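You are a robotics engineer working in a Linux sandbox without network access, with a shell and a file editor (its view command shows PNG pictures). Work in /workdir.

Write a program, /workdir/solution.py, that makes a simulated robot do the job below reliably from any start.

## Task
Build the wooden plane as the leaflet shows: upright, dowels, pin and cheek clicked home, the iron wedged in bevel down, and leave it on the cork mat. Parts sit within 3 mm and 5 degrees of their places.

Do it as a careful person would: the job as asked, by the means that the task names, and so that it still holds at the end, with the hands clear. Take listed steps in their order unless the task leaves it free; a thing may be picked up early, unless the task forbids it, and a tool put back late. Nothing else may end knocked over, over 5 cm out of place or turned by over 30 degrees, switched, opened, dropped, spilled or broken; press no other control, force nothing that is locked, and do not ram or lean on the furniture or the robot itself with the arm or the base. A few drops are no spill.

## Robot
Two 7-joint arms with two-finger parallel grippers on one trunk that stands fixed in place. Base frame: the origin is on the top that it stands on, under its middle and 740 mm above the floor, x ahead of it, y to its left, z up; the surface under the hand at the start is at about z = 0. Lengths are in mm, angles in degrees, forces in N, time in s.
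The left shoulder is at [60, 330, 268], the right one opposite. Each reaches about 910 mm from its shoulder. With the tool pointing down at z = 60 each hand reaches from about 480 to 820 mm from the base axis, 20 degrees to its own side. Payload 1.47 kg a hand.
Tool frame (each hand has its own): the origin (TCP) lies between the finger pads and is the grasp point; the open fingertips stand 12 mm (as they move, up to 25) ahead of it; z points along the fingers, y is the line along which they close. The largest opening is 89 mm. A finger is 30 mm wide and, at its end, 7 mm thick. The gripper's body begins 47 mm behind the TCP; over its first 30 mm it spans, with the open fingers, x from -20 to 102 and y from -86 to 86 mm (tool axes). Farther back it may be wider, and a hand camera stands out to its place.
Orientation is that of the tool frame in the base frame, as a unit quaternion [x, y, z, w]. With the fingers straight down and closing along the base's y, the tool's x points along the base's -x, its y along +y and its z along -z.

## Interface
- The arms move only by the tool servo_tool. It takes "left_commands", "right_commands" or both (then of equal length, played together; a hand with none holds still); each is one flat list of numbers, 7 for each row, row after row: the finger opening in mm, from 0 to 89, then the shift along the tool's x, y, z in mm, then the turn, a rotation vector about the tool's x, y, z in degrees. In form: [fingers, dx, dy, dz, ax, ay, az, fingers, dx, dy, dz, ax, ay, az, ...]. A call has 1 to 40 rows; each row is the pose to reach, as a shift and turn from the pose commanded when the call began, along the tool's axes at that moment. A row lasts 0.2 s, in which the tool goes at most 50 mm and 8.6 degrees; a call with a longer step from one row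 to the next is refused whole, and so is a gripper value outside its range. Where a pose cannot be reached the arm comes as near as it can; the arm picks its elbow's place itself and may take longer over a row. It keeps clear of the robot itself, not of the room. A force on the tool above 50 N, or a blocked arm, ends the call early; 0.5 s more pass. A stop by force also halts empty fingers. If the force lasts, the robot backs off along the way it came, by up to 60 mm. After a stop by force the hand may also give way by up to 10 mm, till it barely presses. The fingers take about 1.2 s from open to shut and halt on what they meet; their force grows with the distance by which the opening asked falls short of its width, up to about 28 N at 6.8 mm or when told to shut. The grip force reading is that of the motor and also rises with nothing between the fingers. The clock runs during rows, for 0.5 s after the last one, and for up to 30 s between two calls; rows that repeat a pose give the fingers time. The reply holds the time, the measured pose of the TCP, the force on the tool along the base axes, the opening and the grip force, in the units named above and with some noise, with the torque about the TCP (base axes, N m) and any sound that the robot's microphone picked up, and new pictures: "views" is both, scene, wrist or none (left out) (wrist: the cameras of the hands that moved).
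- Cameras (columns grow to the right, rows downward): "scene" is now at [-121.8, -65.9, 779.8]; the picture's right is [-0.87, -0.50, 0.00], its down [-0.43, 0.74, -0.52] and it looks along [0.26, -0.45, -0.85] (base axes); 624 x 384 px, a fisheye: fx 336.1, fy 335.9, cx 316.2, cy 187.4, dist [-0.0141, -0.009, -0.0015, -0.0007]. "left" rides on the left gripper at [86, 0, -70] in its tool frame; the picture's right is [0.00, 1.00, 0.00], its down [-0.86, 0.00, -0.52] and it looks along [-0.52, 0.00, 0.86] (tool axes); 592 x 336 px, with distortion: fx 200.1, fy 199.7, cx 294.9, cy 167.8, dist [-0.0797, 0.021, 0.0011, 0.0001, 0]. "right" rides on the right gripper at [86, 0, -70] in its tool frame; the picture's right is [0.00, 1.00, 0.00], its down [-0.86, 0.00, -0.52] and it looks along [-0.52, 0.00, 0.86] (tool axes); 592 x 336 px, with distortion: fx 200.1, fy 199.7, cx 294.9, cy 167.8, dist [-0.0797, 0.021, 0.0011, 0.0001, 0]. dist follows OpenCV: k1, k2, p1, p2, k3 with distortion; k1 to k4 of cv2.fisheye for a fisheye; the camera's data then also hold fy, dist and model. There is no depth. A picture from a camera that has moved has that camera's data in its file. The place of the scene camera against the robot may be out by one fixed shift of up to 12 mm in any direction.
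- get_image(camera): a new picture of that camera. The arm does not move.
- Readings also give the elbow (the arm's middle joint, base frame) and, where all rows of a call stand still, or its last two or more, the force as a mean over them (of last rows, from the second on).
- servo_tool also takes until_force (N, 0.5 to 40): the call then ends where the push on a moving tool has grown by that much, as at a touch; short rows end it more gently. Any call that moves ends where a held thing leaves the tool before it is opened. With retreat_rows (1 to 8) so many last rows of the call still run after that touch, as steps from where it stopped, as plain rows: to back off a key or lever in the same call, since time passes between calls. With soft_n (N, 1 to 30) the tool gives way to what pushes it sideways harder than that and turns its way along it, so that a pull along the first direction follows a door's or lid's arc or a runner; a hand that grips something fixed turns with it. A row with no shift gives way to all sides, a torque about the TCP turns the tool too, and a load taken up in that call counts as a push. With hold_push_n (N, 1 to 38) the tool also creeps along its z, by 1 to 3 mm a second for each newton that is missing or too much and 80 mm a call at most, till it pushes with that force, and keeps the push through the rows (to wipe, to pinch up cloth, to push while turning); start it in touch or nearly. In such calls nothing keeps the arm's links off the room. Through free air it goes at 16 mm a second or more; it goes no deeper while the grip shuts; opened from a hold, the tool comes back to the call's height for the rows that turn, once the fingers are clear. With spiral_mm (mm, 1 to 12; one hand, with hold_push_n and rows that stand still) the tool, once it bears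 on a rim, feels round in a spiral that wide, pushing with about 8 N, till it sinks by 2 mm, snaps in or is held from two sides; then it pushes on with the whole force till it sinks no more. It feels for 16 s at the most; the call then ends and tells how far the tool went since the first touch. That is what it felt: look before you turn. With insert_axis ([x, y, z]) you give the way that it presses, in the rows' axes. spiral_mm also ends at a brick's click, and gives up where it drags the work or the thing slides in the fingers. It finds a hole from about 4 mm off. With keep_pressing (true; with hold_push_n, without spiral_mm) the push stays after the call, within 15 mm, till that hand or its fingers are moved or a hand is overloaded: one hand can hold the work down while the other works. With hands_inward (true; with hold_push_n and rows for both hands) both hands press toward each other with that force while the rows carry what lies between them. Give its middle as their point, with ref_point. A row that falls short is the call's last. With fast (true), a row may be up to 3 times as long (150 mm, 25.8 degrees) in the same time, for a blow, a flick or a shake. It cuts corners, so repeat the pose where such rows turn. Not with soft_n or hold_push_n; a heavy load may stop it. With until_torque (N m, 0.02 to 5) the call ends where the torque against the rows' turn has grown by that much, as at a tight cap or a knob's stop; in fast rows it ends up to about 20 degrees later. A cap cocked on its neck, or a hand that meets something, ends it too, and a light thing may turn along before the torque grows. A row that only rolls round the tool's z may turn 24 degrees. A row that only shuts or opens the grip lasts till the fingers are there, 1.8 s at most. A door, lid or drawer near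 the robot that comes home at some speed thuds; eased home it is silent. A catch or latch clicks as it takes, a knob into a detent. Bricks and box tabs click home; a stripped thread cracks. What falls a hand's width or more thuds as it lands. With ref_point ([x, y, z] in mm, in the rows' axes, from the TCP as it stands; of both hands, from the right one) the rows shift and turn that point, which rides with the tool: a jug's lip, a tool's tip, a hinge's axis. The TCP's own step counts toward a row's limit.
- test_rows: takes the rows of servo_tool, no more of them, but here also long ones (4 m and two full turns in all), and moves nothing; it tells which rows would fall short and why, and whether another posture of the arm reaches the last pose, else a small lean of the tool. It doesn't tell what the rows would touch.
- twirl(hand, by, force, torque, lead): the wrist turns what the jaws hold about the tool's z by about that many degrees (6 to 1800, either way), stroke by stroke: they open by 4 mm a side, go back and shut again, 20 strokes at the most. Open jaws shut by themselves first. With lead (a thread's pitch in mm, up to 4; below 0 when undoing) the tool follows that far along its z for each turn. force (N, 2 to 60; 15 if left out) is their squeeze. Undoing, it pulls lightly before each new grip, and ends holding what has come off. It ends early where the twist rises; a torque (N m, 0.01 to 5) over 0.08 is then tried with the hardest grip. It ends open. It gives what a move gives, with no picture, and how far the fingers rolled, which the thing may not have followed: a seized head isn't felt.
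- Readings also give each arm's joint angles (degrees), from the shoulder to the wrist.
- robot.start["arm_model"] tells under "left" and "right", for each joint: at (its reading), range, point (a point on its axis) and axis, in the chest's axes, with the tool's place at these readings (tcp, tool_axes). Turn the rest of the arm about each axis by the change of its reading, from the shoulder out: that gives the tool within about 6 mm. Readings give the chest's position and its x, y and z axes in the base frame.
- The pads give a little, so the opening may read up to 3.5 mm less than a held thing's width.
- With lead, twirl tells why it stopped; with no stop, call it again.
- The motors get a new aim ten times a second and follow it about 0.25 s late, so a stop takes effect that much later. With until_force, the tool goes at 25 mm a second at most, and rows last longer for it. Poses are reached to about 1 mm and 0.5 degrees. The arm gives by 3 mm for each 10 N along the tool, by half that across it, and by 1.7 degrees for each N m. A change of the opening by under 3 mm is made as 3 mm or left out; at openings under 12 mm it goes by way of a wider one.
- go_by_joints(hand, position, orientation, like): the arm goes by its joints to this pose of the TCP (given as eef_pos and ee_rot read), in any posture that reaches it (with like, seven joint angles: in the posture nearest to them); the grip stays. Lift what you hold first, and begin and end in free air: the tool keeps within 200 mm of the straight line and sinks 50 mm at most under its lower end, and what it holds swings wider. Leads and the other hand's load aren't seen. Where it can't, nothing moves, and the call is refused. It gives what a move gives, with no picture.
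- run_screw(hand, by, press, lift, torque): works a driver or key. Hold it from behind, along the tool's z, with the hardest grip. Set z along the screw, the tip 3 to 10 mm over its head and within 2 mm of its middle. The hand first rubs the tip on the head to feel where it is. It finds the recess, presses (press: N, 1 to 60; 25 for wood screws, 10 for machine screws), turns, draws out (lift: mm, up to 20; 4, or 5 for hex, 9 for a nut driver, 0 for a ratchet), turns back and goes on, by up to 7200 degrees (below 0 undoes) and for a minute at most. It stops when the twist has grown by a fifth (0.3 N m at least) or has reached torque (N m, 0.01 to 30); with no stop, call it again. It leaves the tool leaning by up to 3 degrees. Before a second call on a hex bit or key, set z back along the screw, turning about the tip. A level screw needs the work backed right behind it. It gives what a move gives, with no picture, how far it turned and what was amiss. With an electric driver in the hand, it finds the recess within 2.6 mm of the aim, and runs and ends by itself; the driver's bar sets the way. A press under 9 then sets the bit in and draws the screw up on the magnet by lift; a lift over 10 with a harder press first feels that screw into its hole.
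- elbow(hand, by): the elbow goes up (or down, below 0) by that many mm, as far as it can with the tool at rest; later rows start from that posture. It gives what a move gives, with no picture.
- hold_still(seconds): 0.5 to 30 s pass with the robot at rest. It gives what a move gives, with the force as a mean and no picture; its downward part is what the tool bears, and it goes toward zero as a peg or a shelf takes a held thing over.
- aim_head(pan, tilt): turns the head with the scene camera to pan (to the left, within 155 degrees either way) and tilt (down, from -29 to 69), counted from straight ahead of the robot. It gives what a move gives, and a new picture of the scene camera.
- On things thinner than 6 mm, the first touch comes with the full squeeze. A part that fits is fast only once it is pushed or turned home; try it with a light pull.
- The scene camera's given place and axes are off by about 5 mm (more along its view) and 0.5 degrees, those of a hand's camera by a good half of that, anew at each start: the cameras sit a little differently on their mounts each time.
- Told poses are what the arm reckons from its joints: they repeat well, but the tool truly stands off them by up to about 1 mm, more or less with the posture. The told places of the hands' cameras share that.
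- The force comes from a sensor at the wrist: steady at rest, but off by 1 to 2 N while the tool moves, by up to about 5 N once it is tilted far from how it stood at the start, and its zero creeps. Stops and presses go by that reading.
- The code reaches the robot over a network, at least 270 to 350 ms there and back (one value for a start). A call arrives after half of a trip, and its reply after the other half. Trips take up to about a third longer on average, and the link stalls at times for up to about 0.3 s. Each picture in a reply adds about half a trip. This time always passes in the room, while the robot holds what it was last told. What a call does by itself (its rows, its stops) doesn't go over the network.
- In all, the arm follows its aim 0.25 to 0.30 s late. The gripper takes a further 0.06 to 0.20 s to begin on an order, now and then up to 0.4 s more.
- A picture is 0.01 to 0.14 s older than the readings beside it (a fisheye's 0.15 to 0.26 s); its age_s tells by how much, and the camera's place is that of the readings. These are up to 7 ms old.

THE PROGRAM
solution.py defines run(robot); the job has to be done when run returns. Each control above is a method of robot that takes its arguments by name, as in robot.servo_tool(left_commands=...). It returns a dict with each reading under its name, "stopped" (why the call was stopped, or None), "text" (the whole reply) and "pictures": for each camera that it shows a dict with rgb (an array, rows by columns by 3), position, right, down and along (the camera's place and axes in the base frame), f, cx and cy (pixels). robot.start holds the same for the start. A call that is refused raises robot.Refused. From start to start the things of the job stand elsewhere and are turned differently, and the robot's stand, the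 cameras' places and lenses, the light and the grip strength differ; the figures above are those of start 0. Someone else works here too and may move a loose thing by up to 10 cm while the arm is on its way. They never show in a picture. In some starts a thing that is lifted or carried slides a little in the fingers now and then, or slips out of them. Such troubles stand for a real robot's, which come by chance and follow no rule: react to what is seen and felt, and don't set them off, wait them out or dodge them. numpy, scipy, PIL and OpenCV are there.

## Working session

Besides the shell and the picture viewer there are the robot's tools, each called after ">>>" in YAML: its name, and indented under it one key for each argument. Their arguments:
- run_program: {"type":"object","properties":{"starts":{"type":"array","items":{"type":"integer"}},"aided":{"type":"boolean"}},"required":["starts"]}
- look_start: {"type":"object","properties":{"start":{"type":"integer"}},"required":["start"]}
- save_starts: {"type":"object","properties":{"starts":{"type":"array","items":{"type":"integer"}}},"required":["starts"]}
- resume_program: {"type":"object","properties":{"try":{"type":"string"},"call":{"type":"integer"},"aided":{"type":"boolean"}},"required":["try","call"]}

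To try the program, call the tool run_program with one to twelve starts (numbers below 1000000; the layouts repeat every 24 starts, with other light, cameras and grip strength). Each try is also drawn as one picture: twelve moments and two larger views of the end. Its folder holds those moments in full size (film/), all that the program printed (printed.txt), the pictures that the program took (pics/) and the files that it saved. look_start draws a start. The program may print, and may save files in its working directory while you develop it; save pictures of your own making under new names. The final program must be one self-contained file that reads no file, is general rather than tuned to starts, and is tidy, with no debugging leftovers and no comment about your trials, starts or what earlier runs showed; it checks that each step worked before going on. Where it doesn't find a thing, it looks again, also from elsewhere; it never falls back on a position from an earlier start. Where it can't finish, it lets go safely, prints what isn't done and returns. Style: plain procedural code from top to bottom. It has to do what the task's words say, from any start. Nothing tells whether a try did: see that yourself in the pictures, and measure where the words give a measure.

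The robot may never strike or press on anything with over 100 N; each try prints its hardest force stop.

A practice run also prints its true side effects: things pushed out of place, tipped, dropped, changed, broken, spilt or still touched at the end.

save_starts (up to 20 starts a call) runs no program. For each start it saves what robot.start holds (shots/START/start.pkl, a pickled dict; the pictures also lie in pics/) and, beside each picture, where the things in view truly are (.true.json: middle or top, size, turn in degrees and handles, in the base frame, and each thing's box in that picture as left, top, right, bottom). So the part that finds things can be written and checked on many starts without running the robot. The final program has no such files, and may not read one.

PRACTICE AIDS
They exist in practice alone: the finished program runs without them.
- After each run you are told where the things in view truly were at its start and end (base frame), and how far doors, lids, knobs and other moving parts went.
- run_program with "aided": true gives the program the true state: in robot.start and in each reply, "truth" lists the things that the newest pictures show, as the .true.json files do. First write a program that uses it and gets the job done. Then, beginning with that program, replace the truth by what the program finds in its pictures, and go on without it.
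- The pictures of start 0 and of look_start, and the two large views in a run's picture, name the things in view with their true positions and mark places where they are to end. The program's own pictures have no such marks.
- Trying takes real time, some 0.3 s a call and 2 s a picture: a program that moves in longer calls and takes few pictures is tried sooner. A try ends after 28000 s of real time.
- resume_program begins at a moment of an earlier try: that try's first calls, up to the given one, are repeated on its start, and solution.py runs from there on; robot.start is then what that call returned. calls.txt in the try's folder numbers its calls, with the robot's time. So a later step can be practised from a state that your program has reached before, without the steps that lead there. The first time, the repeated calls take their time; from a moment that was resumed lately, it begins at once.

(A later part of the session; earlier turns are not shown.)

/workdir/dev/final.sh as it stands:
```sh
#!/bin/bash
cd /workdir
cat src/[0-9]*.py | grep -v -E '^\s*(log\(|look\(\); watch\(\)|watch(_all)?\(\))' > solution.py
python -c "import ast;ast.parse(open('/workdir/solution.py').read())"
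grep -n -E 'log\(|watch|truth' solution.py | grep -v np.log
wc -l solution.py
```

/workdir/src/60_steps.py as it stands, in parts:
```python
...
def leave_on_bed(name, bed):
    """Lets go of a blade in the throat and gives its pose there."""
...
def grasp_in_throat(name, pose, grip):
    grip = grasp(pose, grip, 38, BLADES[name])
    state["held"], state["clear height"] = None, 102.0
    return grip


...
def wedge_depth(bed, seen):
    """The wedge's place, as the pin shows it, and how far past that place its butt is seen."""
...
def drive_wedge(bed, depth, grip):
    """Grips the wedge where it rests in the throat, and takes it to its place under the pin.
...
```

```bash
cd /workdir; cat src/30_holes.py src/40_outline.py; sed -n 60,226p src/50_find.py
```

```text
# ---------------------------------------------------------------- parts with holes

def hole_centre(picture, pose, radius):
    """The middle of a dark hole near the origin of pose, in that pose's x-y plane, or None."""
    red = np.ascontiguousarray(picture["rgb"][..., 0])
    pixel = np.linalg.norm(pose[:3, 3] - picture["told"][:3, 3]) / picture["lens"][0]
    rim = radius + 1.2 + 1.2 * pixel
    local = plane_grid(np.eye(4), rim + 2, rim + 2, 0.4)
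    distance = np.linalg.norm(local, axis=-1)
    for _ in range(6):
        patch = sample(red, project(picture, apply(pose, local)))
        ring = patch[(distance > rim) & (distance < rim + 2)]
        light, dark = np.median(ring), np.percentile(patch[distance < radius], 15)
        if dark > 0.6 * light - 2:
            return None
        weight = np.clip((0.75 * light + 0.25 * dark - patch) / (0.5 * (light - dark)), 0, 1) * (distance < rim)
        miss = (local * weight[..., None]).sum((0, 1)) / weight.sum()
        pose = pose @ shift(*miss)
    seen = np.sqrt(weight.sum() * 0.16 / np.pi)
    if abs(seen - radius) > 0.9 + 0.3 * pixel or np.percentile(ring, 4) < 0.55 * light or np.linalg.norm(miss) > 0.2:
        return None
    return pose[:3, 3]


def holes_at(picture, height, near, reach):
    """All holes in wood that the picture shows at this height, within reach of near."""
    grid = plane_grid(shift(near[0], near[1], height), reach, reach, 1.0)
    view = sample(picture["rgb"], project(picture, grid))
    red = cv2.GaussianBlur(view[..., 0], (0, 0), 1.0)
    distance = np.hypot(*np.mgrid[-9:10, -9:10])
    ring = cv2.erode(red, ((distance > 7.4) & (distance < 8.6)).astype(np.uint8))
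    darkness = (cv2.GaussianBlur(red, (0, 0), 1.5) + 2) / (ring + 1e-3)
    warm = cv2.blur(view[..., 0], (17, 17)) > 1.15 * cv2.blur(view[..., 2], (17, 17))
    lowest = (darkness == cv2.erode(darkness, np.ones((9, 9), np.uint8))) & (darkness < 0.75) & warm
    holes = []
    for point in grid[lowest]:
        centre = hole_centre(picture, shift(*point), 4.5)
        if centre is not None and all(np.linalg.norm(centre - other) > 4 for other in holes):
            holes.append(centre)
    return np.array(holes).reshape(-1, 3)


def align(model, seen, height):
    """The flat pose that best lays the model's points on the seen ones."""
    model, seen = model[:, 0] + 1j * model[:, 1], seen[:, 0] + 1j * seen[:, 1]
    spin = np.vdot(model - model.mean(), seen - seen.mean())
    origin = seen.mean() - model.mean() * spin / abs(spin)
    return flat(origin.real, origin.imag, height, np.degrees(np.angle(spin)))


def hole_patterns(holes, pattern, slack):
    """Flat poses that lay the pattern on the holes, each with its (pattern index, hole) pairs."""
    found = {}
    for (i, j), (a, b) in itertools.product(itertools.combinations(range(len(pattern)), 2),
                                            itertools.permutations(range(len(holes)), 2)):
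        if abs(np.linalg.norm(pattern[i] - pattern[j]) - np.linalg.norm(holes[a] - holes[b])) > 2 * slack:
            continue
        pose = align(pattern[[i, j]], holes[[a, b]], 0)
        gaps = np.linalg.norm(apply(pose, np.c_[pattern, np.zeros(len(pattern))])[:, None, :2] - holes[:, :2], axis=-1)
        pairs = tuple((k, int(gaps[k].argmin())) for k in range(len(pattern)) if gaps[k].min() < 1.5 * slack)
        if len(pairs) >= 2:
            found[pairs] = align(pattern[[k for k, _ in pairs]], holes[[h for _, h in pairs]], 0)
    return [(pose, [(k, holes[h]) for k, h in pairs]) for pairs, pose in found.items()]


def find_wood(picture, name, near, reach, foot, slack=1.2):
    """A wooden part lying at height foot: its pose and the holes seen of it, or None."""
    part = WOOD[name]
    holes = holes_at(picture, foot + part["thick"], near, reach)
    face = inner_points(part["outline"], part["thick"])
    best, best_score = None, 0.0
    for pose, pairs in hole_patterns(holes, HOLES[part["holes"]], slack):
        if len(pairs) >= min(3, len(part["holes"])):
            in_view, alike = share(picture, name, apply(raised(pose, foot), face))
            score = alike + 0.05 * len(pairs)
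            if in_view > 0.5 and alike > (0.3 if len(pairs) > 3 else 0.6) and score > best_score:
                best, best_score = (raised(pose, foot), pairs), score
    return best


def fit_mount(sightings, pose):
    """Fits the camera's mount to the cherry cheek's holes as (picture, hole, pixel); gives the miss in pixels."""
    def misses(values):
        part = flat(values[6], values[7], pose[2, 3], values[8])
        gaps = [project(picture, apply(part, [*HOLES[hole], 9]), values[:6]) - pixel
                for picture, hole, pixel in sightings]
        return np.r_[np.concatenate(gaps), 0.2 * values[:6] / [4, 4, 4, 0.4, 0.4, 0.4]]

    fit = least_squares(misses, np.r_[state["mount"], pose[:2, 3], yaw_of(pose)], loss="soft_l1", f_scale=0.4)
    state["mount"] = fit.x[:6]
    return float(np.sqrt(np.mean(fit.fun[:-6] ** 2)))


# ---------------------------------------------------------------- things by their outlines

def silhouette(picture, corners, pose):
    """Points along the outline that a convex solid shows, and their outward directions in the picture."""
    local = apply(inverse(camera_pose(picture)) @ pose, corners)
    rays = local[:, :2] / np.maximum(local[:, 2:], 1.0)
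    hull = corners[cv2.convexHull(rays.astype(np.float32), returnPoints=False)[:, 0]]
    points, ahead = [], []
    for start, end in zip(hull, np.roll(hull, -1, 0)):
        count = int(np.ceil(np.linalg.norm(end - start) / 2.5))
        points += [start + (end - start) * (k + 0.5) / count for k in range(count)]
        ahead += [unit(end - start)] * count
    points = np.array(points)
    along = project(picture, apply(pose, points + ahead)) - project(picture, apply(pose, points))
    along /= np.linalg.norm(along, axis=1, keepdims=True) + 1e-9
    return points, np.c_[along[:, 1], -along[:, 0]]


def hidden(points, eye, corners):
    """Which of the points a convex solid hides from the eye."""
    planes = ConvexHull(corners).equations
    slope = (points - eye) @ planes[:, :3].T + 1e-9
    crossing = -(planes[:, :3] @ eye + planes[:, 3] + 0.3) / slope
    return np.where(slope < 0, crossing, 0).max(1) < np.where(slope > 0, crossing, 1).min(1).clip(max=1)


def edges_near(picture, alike, pixels, normals, reach):
    """Where along each normal the thing's tint ends, in pixels, whether it clearly does, and whether it is in view."""
    steps = np.arange(-reach - 4, reach + 4.1, 0.5)
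    lines = pixels[:, None] + steps[:, None] * normals[:, None]
    tint, colour = sample(alike, lines), sample(picture["rgb"], lines)
    places = np.arange(8, len(steps) - 8)
    fall = tint[:, places[:, None] - [3, 4, 5, 6]].mean(2) - tint[:, places[:, None] + [3, 4, 5, 6]].mean(2)
    best = places[(fall - 0.01 * np.abs(steps[places])).argmax(1)]
    rows, window = np.arange(len(pixels))[:, None], best[:, None] + np.arange(-4, 5)
    slope = np.square(colour[rows, window + 1] - colour[rows, window - 1]).sum(2) ** 2 + 1e-6
    clear = sample(picture["clear"], lines)[rows, window].min(1) > 0.9
    return (slope * steps[window]).sum(1) / slope.sum(1), clear & (fall.max(1) > 0.5), clear


def edges_seen(picture, alike, solids, pose, reach):
    """Rows of (outline point, its normal in the picture, the edge's place along that), and how many are in view."""
    found, in_view, eye = [], 0, apply(inverse(pose), picture["told"][:3, 3])
    for name, corners in solids:
        points, normals = silhouette(picture, corners, pose)
        shown = ~np.any([hidden(points, eye, other) for _, other in solids], axis=0)
        pixels = project(picture, apply(pose, points))
        offsets, good, clear = edges_near(picture, alike[name], pixels, normals, reach)
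        found.append(np.c_[points, normals, (pixels * normals).sum(1) + offsets][good & shown])
        in_view += np.sum(clear & shown)
    return np.vstack(found), in_view


def fit_outline(pictures, solids, pose, tilting=False):
    """Moves a pose till its solids, as (name, corners), lie on what is seen; also gives the share that fits."""
    def moved(values):
        return pose @ (shift(*values[:3]) @ turn(*values[3:]) if tilting else flat(*values[:2], 0, values[2]))

    def misses(values):
        gaps = [(project(picture, apply(moved(values), rows[:, :3])) * rows[:, 3:5]).sum(1) - rows[:, 5]
                for picture, rows in zip(pictures, found)]
        return np.r_[np.concatenate(gaps), 0.05 * values]

    count = 6 if tilting else 3
    alikes = [{name: likeness(picture, name) for name, _ in solids} for picture in pictures]
    for reach in (7, 4, 2, 2):
        found, in_view = zip(*(edges_seen(*view, solids, pose, reach) for view in zip(pictures, alikes)))
        if sum(map(len, found)) < 10:
            return pose, 0.0
        fit = least_squares(misses, np.zeros(count), loss="cauchy", f_scale=reach / 4)
        pose = moved(fit.x)
    return pose, float(np.sum(np.abs(fit.fun[:-count]) < 1) / sum(in_view))


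def best_fit(fits):
    return max(fits, key=lambda fit: fit[1])


def middle_of(outline):
    return np.r_[(np.min(outline, 0) + np.max(outline, 0)) / 2, 0.0]


def places_for(picture, name, outline, height, near, reach, count=2):
    """The flat poses, at height 0, in which an outline at that height best covers its tint, as (score, pose)."""
    step, middle = 3.0, middle_of(outline)
    outline = np.c_[outline, np.zeros(len(outline))] - middle
    size = int(np.linalg.norm(outline, axis=1).max() / step) + 4
    grid = plane_grid(shift(near[0], near[1], height), reach + size * step, reach + size * step, step)
    pixels = project(picture, grid)
    view = sample(picture["clear"], pixels) * (2 * sample(likeness(picture, name), pixels) - 1)
    yaws, scores = np.arange(-180, 180, 4.0), []
    for yaw in yaws:
        inside = np.zeros((2 * size + 1, 2 * size + 1), np.uint8)
        corners = apply(turn(z=yaw), outline)[:, :2] / step + size
        cv2.fillConvexPoly(inside, np.round(corners * 16).astype(np.int32), 1, shift=4)
        rim = cv2.dilate(inside, np.ones((7, 7), np.uint8)) - inside
        scores.append(cv2.matchTemplate(view, (inside / inside.sum() - 0.5 * rim / rim.sum()).astype(np.float32),
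                                        cv2.TM_CCORR))
    scores, places = np.array(scores), []
    for _ in range(count):
        k, row, column = np.unravel_index(scores.argmax(), scores.shape)
        if scores[k, row, column] > 0.3:
            places.append((float(scores[k, row, column]),
                           flat(*grid[row + size, column + size, :2], 0, yaws[k]) @ shift(*-middle)))
        scores[np.abs(wrap(yaws - yaws[k])) < 25, max(row - 8, 0):row + 9, max(column - 8, 0):column + 9] = -1
    return places
        picture = masked(picture, apply(picture["tool"], state["held"]["corners"]))
    if name in WOOD:
        found = find_wood(picture, name, near, 130, guess[2, 3])
        return found and found[0]
    starts = [guess] + [laid(name, raised(pose, foot)) for foot in ((REST_TOP, 0) if name in BLADES else [guess[2, 3]])
                        for _, pose in places_for(picture, name, outline, foot + top, near, 120)]
    shapes = [solids]
    # Edges in shade lose their tint, so that only the top face shows.
    if name == "block":
        shapes.append([(name, prism(outline, top - 0.5, top))])
    if name == "body" and "heel" in dict(solids):
        shapes = [[("cherry", prism(outline, 8.5, 9))] + solids[1:]]
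    pose, fitting = best_fit(fit_outline([picture], shape, start) for shape in shapes for start in starts)
    log("   spot", name, pose[:3, 3], "%.2f share %.2f" % (yaw_of(pose), fitting))
    if fitting < {"iron": 0.6, "wedge": 0.6, "upright": 0.27}.get(name, 0.35):
        return None
    other_way = pose @ turn(z=180)
    if name == "iron":
        pose = max((pose, fit_outline([picture], solids, other_way)[0]), key=lambda way: stamp_darkness(picture, way))
        return pose if stamp_darkness(picture, pose) > 0.025 else None
    if name == "block":
        empty = [(slot, 0, 24) for number, slot in enumerate(SLOTS) if number not in state["in block"]]
        return on_holes(picture, other_way if apart(pose, guess)[1] > 90 else pose, empty)
    if name == "body":
        return on_holes(picture, pose, [(*hole, 9) for hole in HOLES[len(solids) - 1:]])
    return pose


def survey(bearings):
    """Takes pictures of the table from points round the arm's column."""
    state["survey"] = []
    for bearing in bearings:
        travel(polar(bearing, 250 if abs(bearing) > 30 else 210, 240, 0, -10))
        state["survey"].append(look())


def guesses_for(name):
    """The likeliest places of a thing in the survey's pictures."""
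    _, outline, top = shape_of(name)
    places, guesses, foot = [], [], REST_TOP if name in BLADES else MAT_TOP / 2
    for picture in state["survey"]:
        places += places_for(picture, name, outline, foot + top, picture["tool"][:2, 3], 220)
    for _, pose in sorted(places, key=lambda place: -place[0]):
        middle = apply(pose, [middle_of(outline)])
        is_new = all(np.linalg.norm(middle - apply(other, middle_of(outline))) > 40 for other in guesses)
        if is_new and room_at(middle)[0] > 15 and np.linalg.norm(middle[0, :2] - COLUMN) < 480:
            guesses.append(laid(name, raised(pose, foot)))
    return guesses[:3]


def places_of(name):
    """Where a thing was last seen, or else its likeliest places."""
    return [state["at"][name]] if name in state["at"] else guesses_for(name)


def behind_mast(tool, height):
    """Whether the mast hides the place of a grip from the camera that hovers over it."""
    low, high = MAST[0]
    around = np.c_[tool[:2, 3] + ring(30, 8), np.full(8, tool[2, 3])]
    return hidden(around, apply(raised(tool, height), CAMERA), np.array(list(itertools.product(*zip(low, high))))).any()


def hover_over(pose, grips, target, height):
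    """Brings the hand over the easiest grip that the arm reaches, and gives that grip, or None."""
    places = [pose] if target is None else [pose, target]
    costs = grip_costs(grips, places, 68) if len(grips) != 1 else np.zeros(1)
    costs = costs + [30 * behind_mast(pose @ grip, height) for grip in grips]
    log("   costs", np.array(costs))
    for rank in np.argsort(costs)[:16]:
        grip, hover = grips[rank], raised(pose @ grips[rank], height)
        if (costs[rank] < 150 and room_at(apply(hover, hand_corners(state["opening"]))).min() > 3
                and all(reach_of(place @ grip) != "not at all" for place in places) and travel(hover, pose @ grip)):
            return grip
    return None


def search(name, grips, target, height):
    """Looks for a thing and hovers over it; gives its pose and a grip that also suits the target, or None."""
    state["opening"] = state["opening"] if state["held"] else 89
    guesses = places_of(name)
    for bearings in ((80, 45, 0, -45, -85), (-100, -65, -25, 25, 65), None):
        for guess in guesses:
            for _ in range(4):
                grip = hover_over(guess, grips, target, height)
                pose = None if grip is None else spot(look(), name, guess)
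                if pose is None:
                    break
                log("   found", name, pose[:3, 3], "%.2f" % yaw_of(pose), truth_of(name, pose))
                distance, angle = apart(pose, guess)
                guess = state["at"][name] = laid(name, pose)
                if distance < 12 and angle < 8 and abs(guess[2, 3] - pose[2, 3]) < 0.1:
                    return pose, grip
        if bearings:
            survey(bearings)
            guesses = guesses_for(name)
    return None


def drag(name):
    """Draws a wooden part that cannot be gripped where it lies toward easy reach, under the shut fingertips."""
    points = inner_points(WOOD[name]["outline"], WOOD[name]["thick"], 16)
    found = search(name, [pinch(*point, yaw, lean, 0) for point in points[[len(points) // 2, 0, -1]]
                          for lean in (0, -25, 25) for yaw in range(0, 360, 45)], None, 90)
    if found:
        tool = found[0] @ found[1]
        x, y = tool[:2, 3] - COLUMN
        bearing = np.clip(np.degrees(np.arctan2(y, x)), -90, 65)
        pull = (polar(bearing, 180 + 0.9 * abs(bearing), tool[2, 3]) - tool)[:3, 3]
        pull *= min(1.0, 70 / np.linalg.norm(pull))
        set_fingers(0)
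        move(raised(tool, 15))
        if feel(raised(tool, -8), 6, 1):
            follow([state["aim"]] * 8 + between(state["aim"], shift(*pull) @ state["aim"], 4), hold_push_n=7)
        move(raised(state["tool"], 90))
        state["at"][name] = shift(*pull) @ found[0]
    return bool(found)


def locate(name, grips, target=None, height=100.0):
    """Finds a thing, hovers over it, and gives its pose and a grip that also suits the target."""
    found = search(name, grips, target, height)
    if found is None and name in WOOD and drag(name):
        found = search(name, grips, target, height)
    if found is None:
        raise Setback(f"the {name} was not found within reach")
    return found


def find_surroundings():
    """Finds the leaflet's foot and the mat."""
    board = [(x, y + back, z) for x in (-LEAFLET_HALF, LEAFLET_HALF) for back in (0, 2)
             for y, z in ((0, 0), (LEAFLET_DEPTH, LEAFLET_HEIGHT))]
    for bearing in (0, 20, -20):
        travel(polar(bearing, 205, 270, 0, -15))
        picture = look()
        feet = places_for(picture, "leaflet", rectangle(LEAFLET_HALF, 5), 0, COLUMN + [320, 0], 180, 1)
        mats = places_for(picture, "cork", rectangle(125, 125), MAT_TOP, COLUMN + [105, 0], 120, 1)
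        if feet and mats:
            foot, mat = feet[0][1], mats[0][1]
            foot = foot @ turn(z=0 if foot[0, 1] > 0 else 180) @ shift(0, -5, 0)
            state["at"]["leaflet"] = fit_outline([picture], [("leaflet", np.array(board))], foot)[0]
            mat = mat @ turn(z=-90 * round(yaw_of(mat) / 90))
            state["at"]["mat"] = fit_outline([picture], [("cork", MAT)], mat)[0]
            return
    raise Setback("the leaflet and the mat were not found")


def calibrate():
    """Finds how the camera sits on its mount, from views of the cherry cheek's holes from five sides."""
    for _ in range(3):
        sightings, views, cheek = [], 0, None
        for x, y, z, yaw, lean in ((205, 0, 230, 180, 0), (200, -20, 110, -90, 0), (200, 70, 200, -90, 25),
                                   (200, -70, 200, 90, 25), (200, 20, 110, 90, 0)):
            travel(shift(COLUMN[0] + x, COLUMN[1] + y, z) @ down(yaw, lean))
            picture = look()
            found = find_wood(picture, "cherry", state["at"]["mat"][:2, 3], 220, MAT_TOP, 2.5)
            if found:
                cheek, views = found[0], views + 1
                sightings += [(picture, hole, project(picture, point)) for hole, point in found[1]]
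        if views >= 3:
            miss = fit_mount(sightings, cheek)
            log("   mount", views, miss, state["mount"])
            if miss < 0.45:
                state["at"]["cherry"] = cheek
                return
            state["mount"] = np.zeros(6)
    raise Setback("the cherry cheek was not seen well enough to check the camera on it")
```

```bash
cd /workdir; dev/final.sh; awk 'length>120' solution.py; python -m pyflakes solution.py 2>&1 | head; python - <<'E'
import ast,re,builtins
s=open('solution.py').read(); t=ast.parse(s)
top={n.name for n in t.body if isinstance(n,(ast.FunctionDef,ast.ClassDef))}|{x.id for n in t.body if isinstance(n,ast.Assign) for y in n.targets for x in ast.walk(y) if isinstance(x,ast.Name)}
loads={x.id for x in ast.walk(t) if isinstance(x,ast.Name) and isinstance(x.ctx,ast.Load)}
print('unused top',top-loads)
for f in t.body:
    if isinstance(f,ast.FunctionDef):
        st={x.id for x in ast.walk(f) if isinstance(x,ast.Name) and isinstance(x.ctx,ast.Store)}|{a.arg for x in ast.walk(f) if isinstance(x,ast.arguments) for a in x.args+([x.vararg] if x.vararg else [])+([x.kwarg] if x.kwarg else [])}|{x.name for x in ast.walk(f) if isinstance(x,(ast.FunctionDef,ast.ExceptHandler)) and x is not f and x.name}
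        ld={x.id for x in ast.walk(f) if isinstance(x,ast.Name) and isinstance(x.ctx,ast.Load)}
        if st-ld-{'_'}: print(f.name,'unused',st-ld)
        und=ld-st-top-set(dir(builtins))-{'np','cv2','itertools','Rotation','least_squares','minimize','ConvexHull'}
        if und: print(f.name,'undefined',und)
print('minimize' in loads)
E
grep -n '#' solution.py | grep -v -- '-----'; sed -n '/^def on_bed/,$p' solution.py | sed -n '60,125p'; cp solution.py src_v9/solution_final.txt; md5sum solution.py
```

```text
1689 solution.py
python3.13: No module named pyflakes
unused top {'run'}
True
35:# ln(red / green) and ln(green / blue), counted from those of the blue table.
727:    # Edges in shade lose their tint, so that only the top face shows.
1170:# The middle of a part's grips, other places for them along its x, and the fingertips' heights over that middle.
def grasp_in_throat(name, pose, grip):
    grip = grasp(pose, grip, 38, BLADES[name])
    state["held"], state["clear height"] = None, 102.0
    return grip


def fit_iron():
    """Slides the iron down the bed, bevel down, till its edge stands on the mat."""
    grips = [pinch(-45, 0, -3.5, 180, -15, 38), pinch(-53, 0, -3, 0, 0, 38), pinch(-53, 0, -5, 0, -15, 38)]
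    bed, grip, seen = lay_in_throat("iron", grips)
    for _ in range(3):
        if (inverse(bed) @ seen)[0, 3] > -4:
            state["built"].append(("iron", apply(inverse(STAND) @ IN_BODY["iron"], BLADES["iron"])))
            return
        feel(bed @ shift(0, 0, -0.5) @ grasp_in_throat("iron", seen, grip), 5, 1)
        seen = leave_on_bed("iron", bed)
    raise Setback("it does not go down to the sole")


def tint_ends(picture, name, pose):
    """How far along a pose's x, from its y axis, the named thing's tint ends."""
    near, far = (project(picture, apply(pose, [(x, y, 0) for y in range(-10, 11, 2)])) for x in (0, 1))
    scale = np.linalg.norm(far - near, axis=1)
    offsets = edges_near(picture, likeness(picture, name), near, (far - near) / scale[:, None], 14)[0]
    return float(np.median(offsets / scale))


def wedge_depth(bed, seen):
    """The wedge's place, as the pin shows it, and how far past that place its butt is seen."""
    picture, pin = look(), bed @ inverse(IN_BODY["wedge"]) @ shift(HOLES[4, 0], 0, HOLES[4, 1])
    x, _, z = apply(inverse(pin), picture["told"][:3, 3])
    slid = tint_ends(picture, "pin", pin @ shift(5 * np.hypot(x, z) / z, 0, 0))
    bed = shift(*pin[:3, 0] * slid) @ bed
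    depth = (inverse(bed) @ seen)[0, 3]
    depth -= tint_ends(picture, "wedge", bed @ flat(depth - 44, 0, 0, 180))
    return bed, depth


def drive_wedge(bed, depth, grip):
    """Grips the wedge where it rests in the throat, and takes it to its place under the pin.

    A loose iron slides forward on the mat and off the foot of the bed. So the wedge that lies on it is
    rocked up against the pin, till its tip has levered the iron back, and comes down flat as it goes in.
    """
    def tilted(along, pivot, rate):
        return bed @ shift(along + pivot, 0, 0) @ turn(y=rate * np.clip(3 - along, 0, 8)) @ shift(-pivot, 0, 0)

    grip = grasp_in_throat("wedge", tilted(depth, -10, -0.3), grip)
    rocked = [raised(tilted(along, 45, 0.45), -1) @ grip for along in np.linspace(depth, 0.6, 10)]
    follow(between(state["aim"], rocked[0], 1.5, 1.5) + rocked + [bed @ shift(0.6, 0, 0) @ grip], 2, until_force=12)


def fit_wedge():
    """Sets the wedge between the iron and the pin, as deep as the leaflet shows it."""
    grips = [pinch(-30, 0, 1, yaw, lean, 38) for yaw, lean in ((180, -15), (0, 0), (0, -15), (0, 10))]
    bed, grip, seen = lay_in_throat("wedge", grips)
    for _ in range(4):
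        bed, depth = wedge_depth(bed, seen)
        if abs(depth) < 0.9:
            return
        drive_wedge(bed, depth, grip)
        seen = leave_on_bed("wedge", bed)
    raise Setback("it does not stay in its place")


def raise_hands():
01abd675289a6b58e8f5fb1efea2e0cc  solution.py
```

```bash
cd /workdir; python - <<'E'
s=open('src/60_steps.py').read()
old='''    for _ in range(4):
        bed, depth = wedge_depth(bed, seen)
        if abs(depth) < 0.9:
            return
        drive_wedge(bed, depth, grip)
        seen = leave_on_bed("wedge", bed)
'''
new='''    bed, depth = wedge_depth(bed, seen)
    for _ in range(4):
        drive_wedge(bed, depth, grip)
        bed, depth = wedge_depth(bed, leave_on_bed("wedge", bed))
        if abs(depth) < 0.9:
            return
'''
assert old in s
s=s.replace(old,new)
s=s.replace('''def grasp_in_throat(name, pose, grip):
''','''def grasp_in_throat(name, pose, grip):
    """Grips a blade that the body bears, so that it is never carried off from there."""
''')
open('src/60_steps.py','w').write(s)
E
rm -r src_v9; cp -r src src_v9; dev/final.sh; awk 'length>120' solution.py; cp solution.py src_v9/solution_final.txt; md5sum solution.py
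```

```text
1690 solution.py
77db4e59bc3eab357b628f7d89b9f464  solution.py
```

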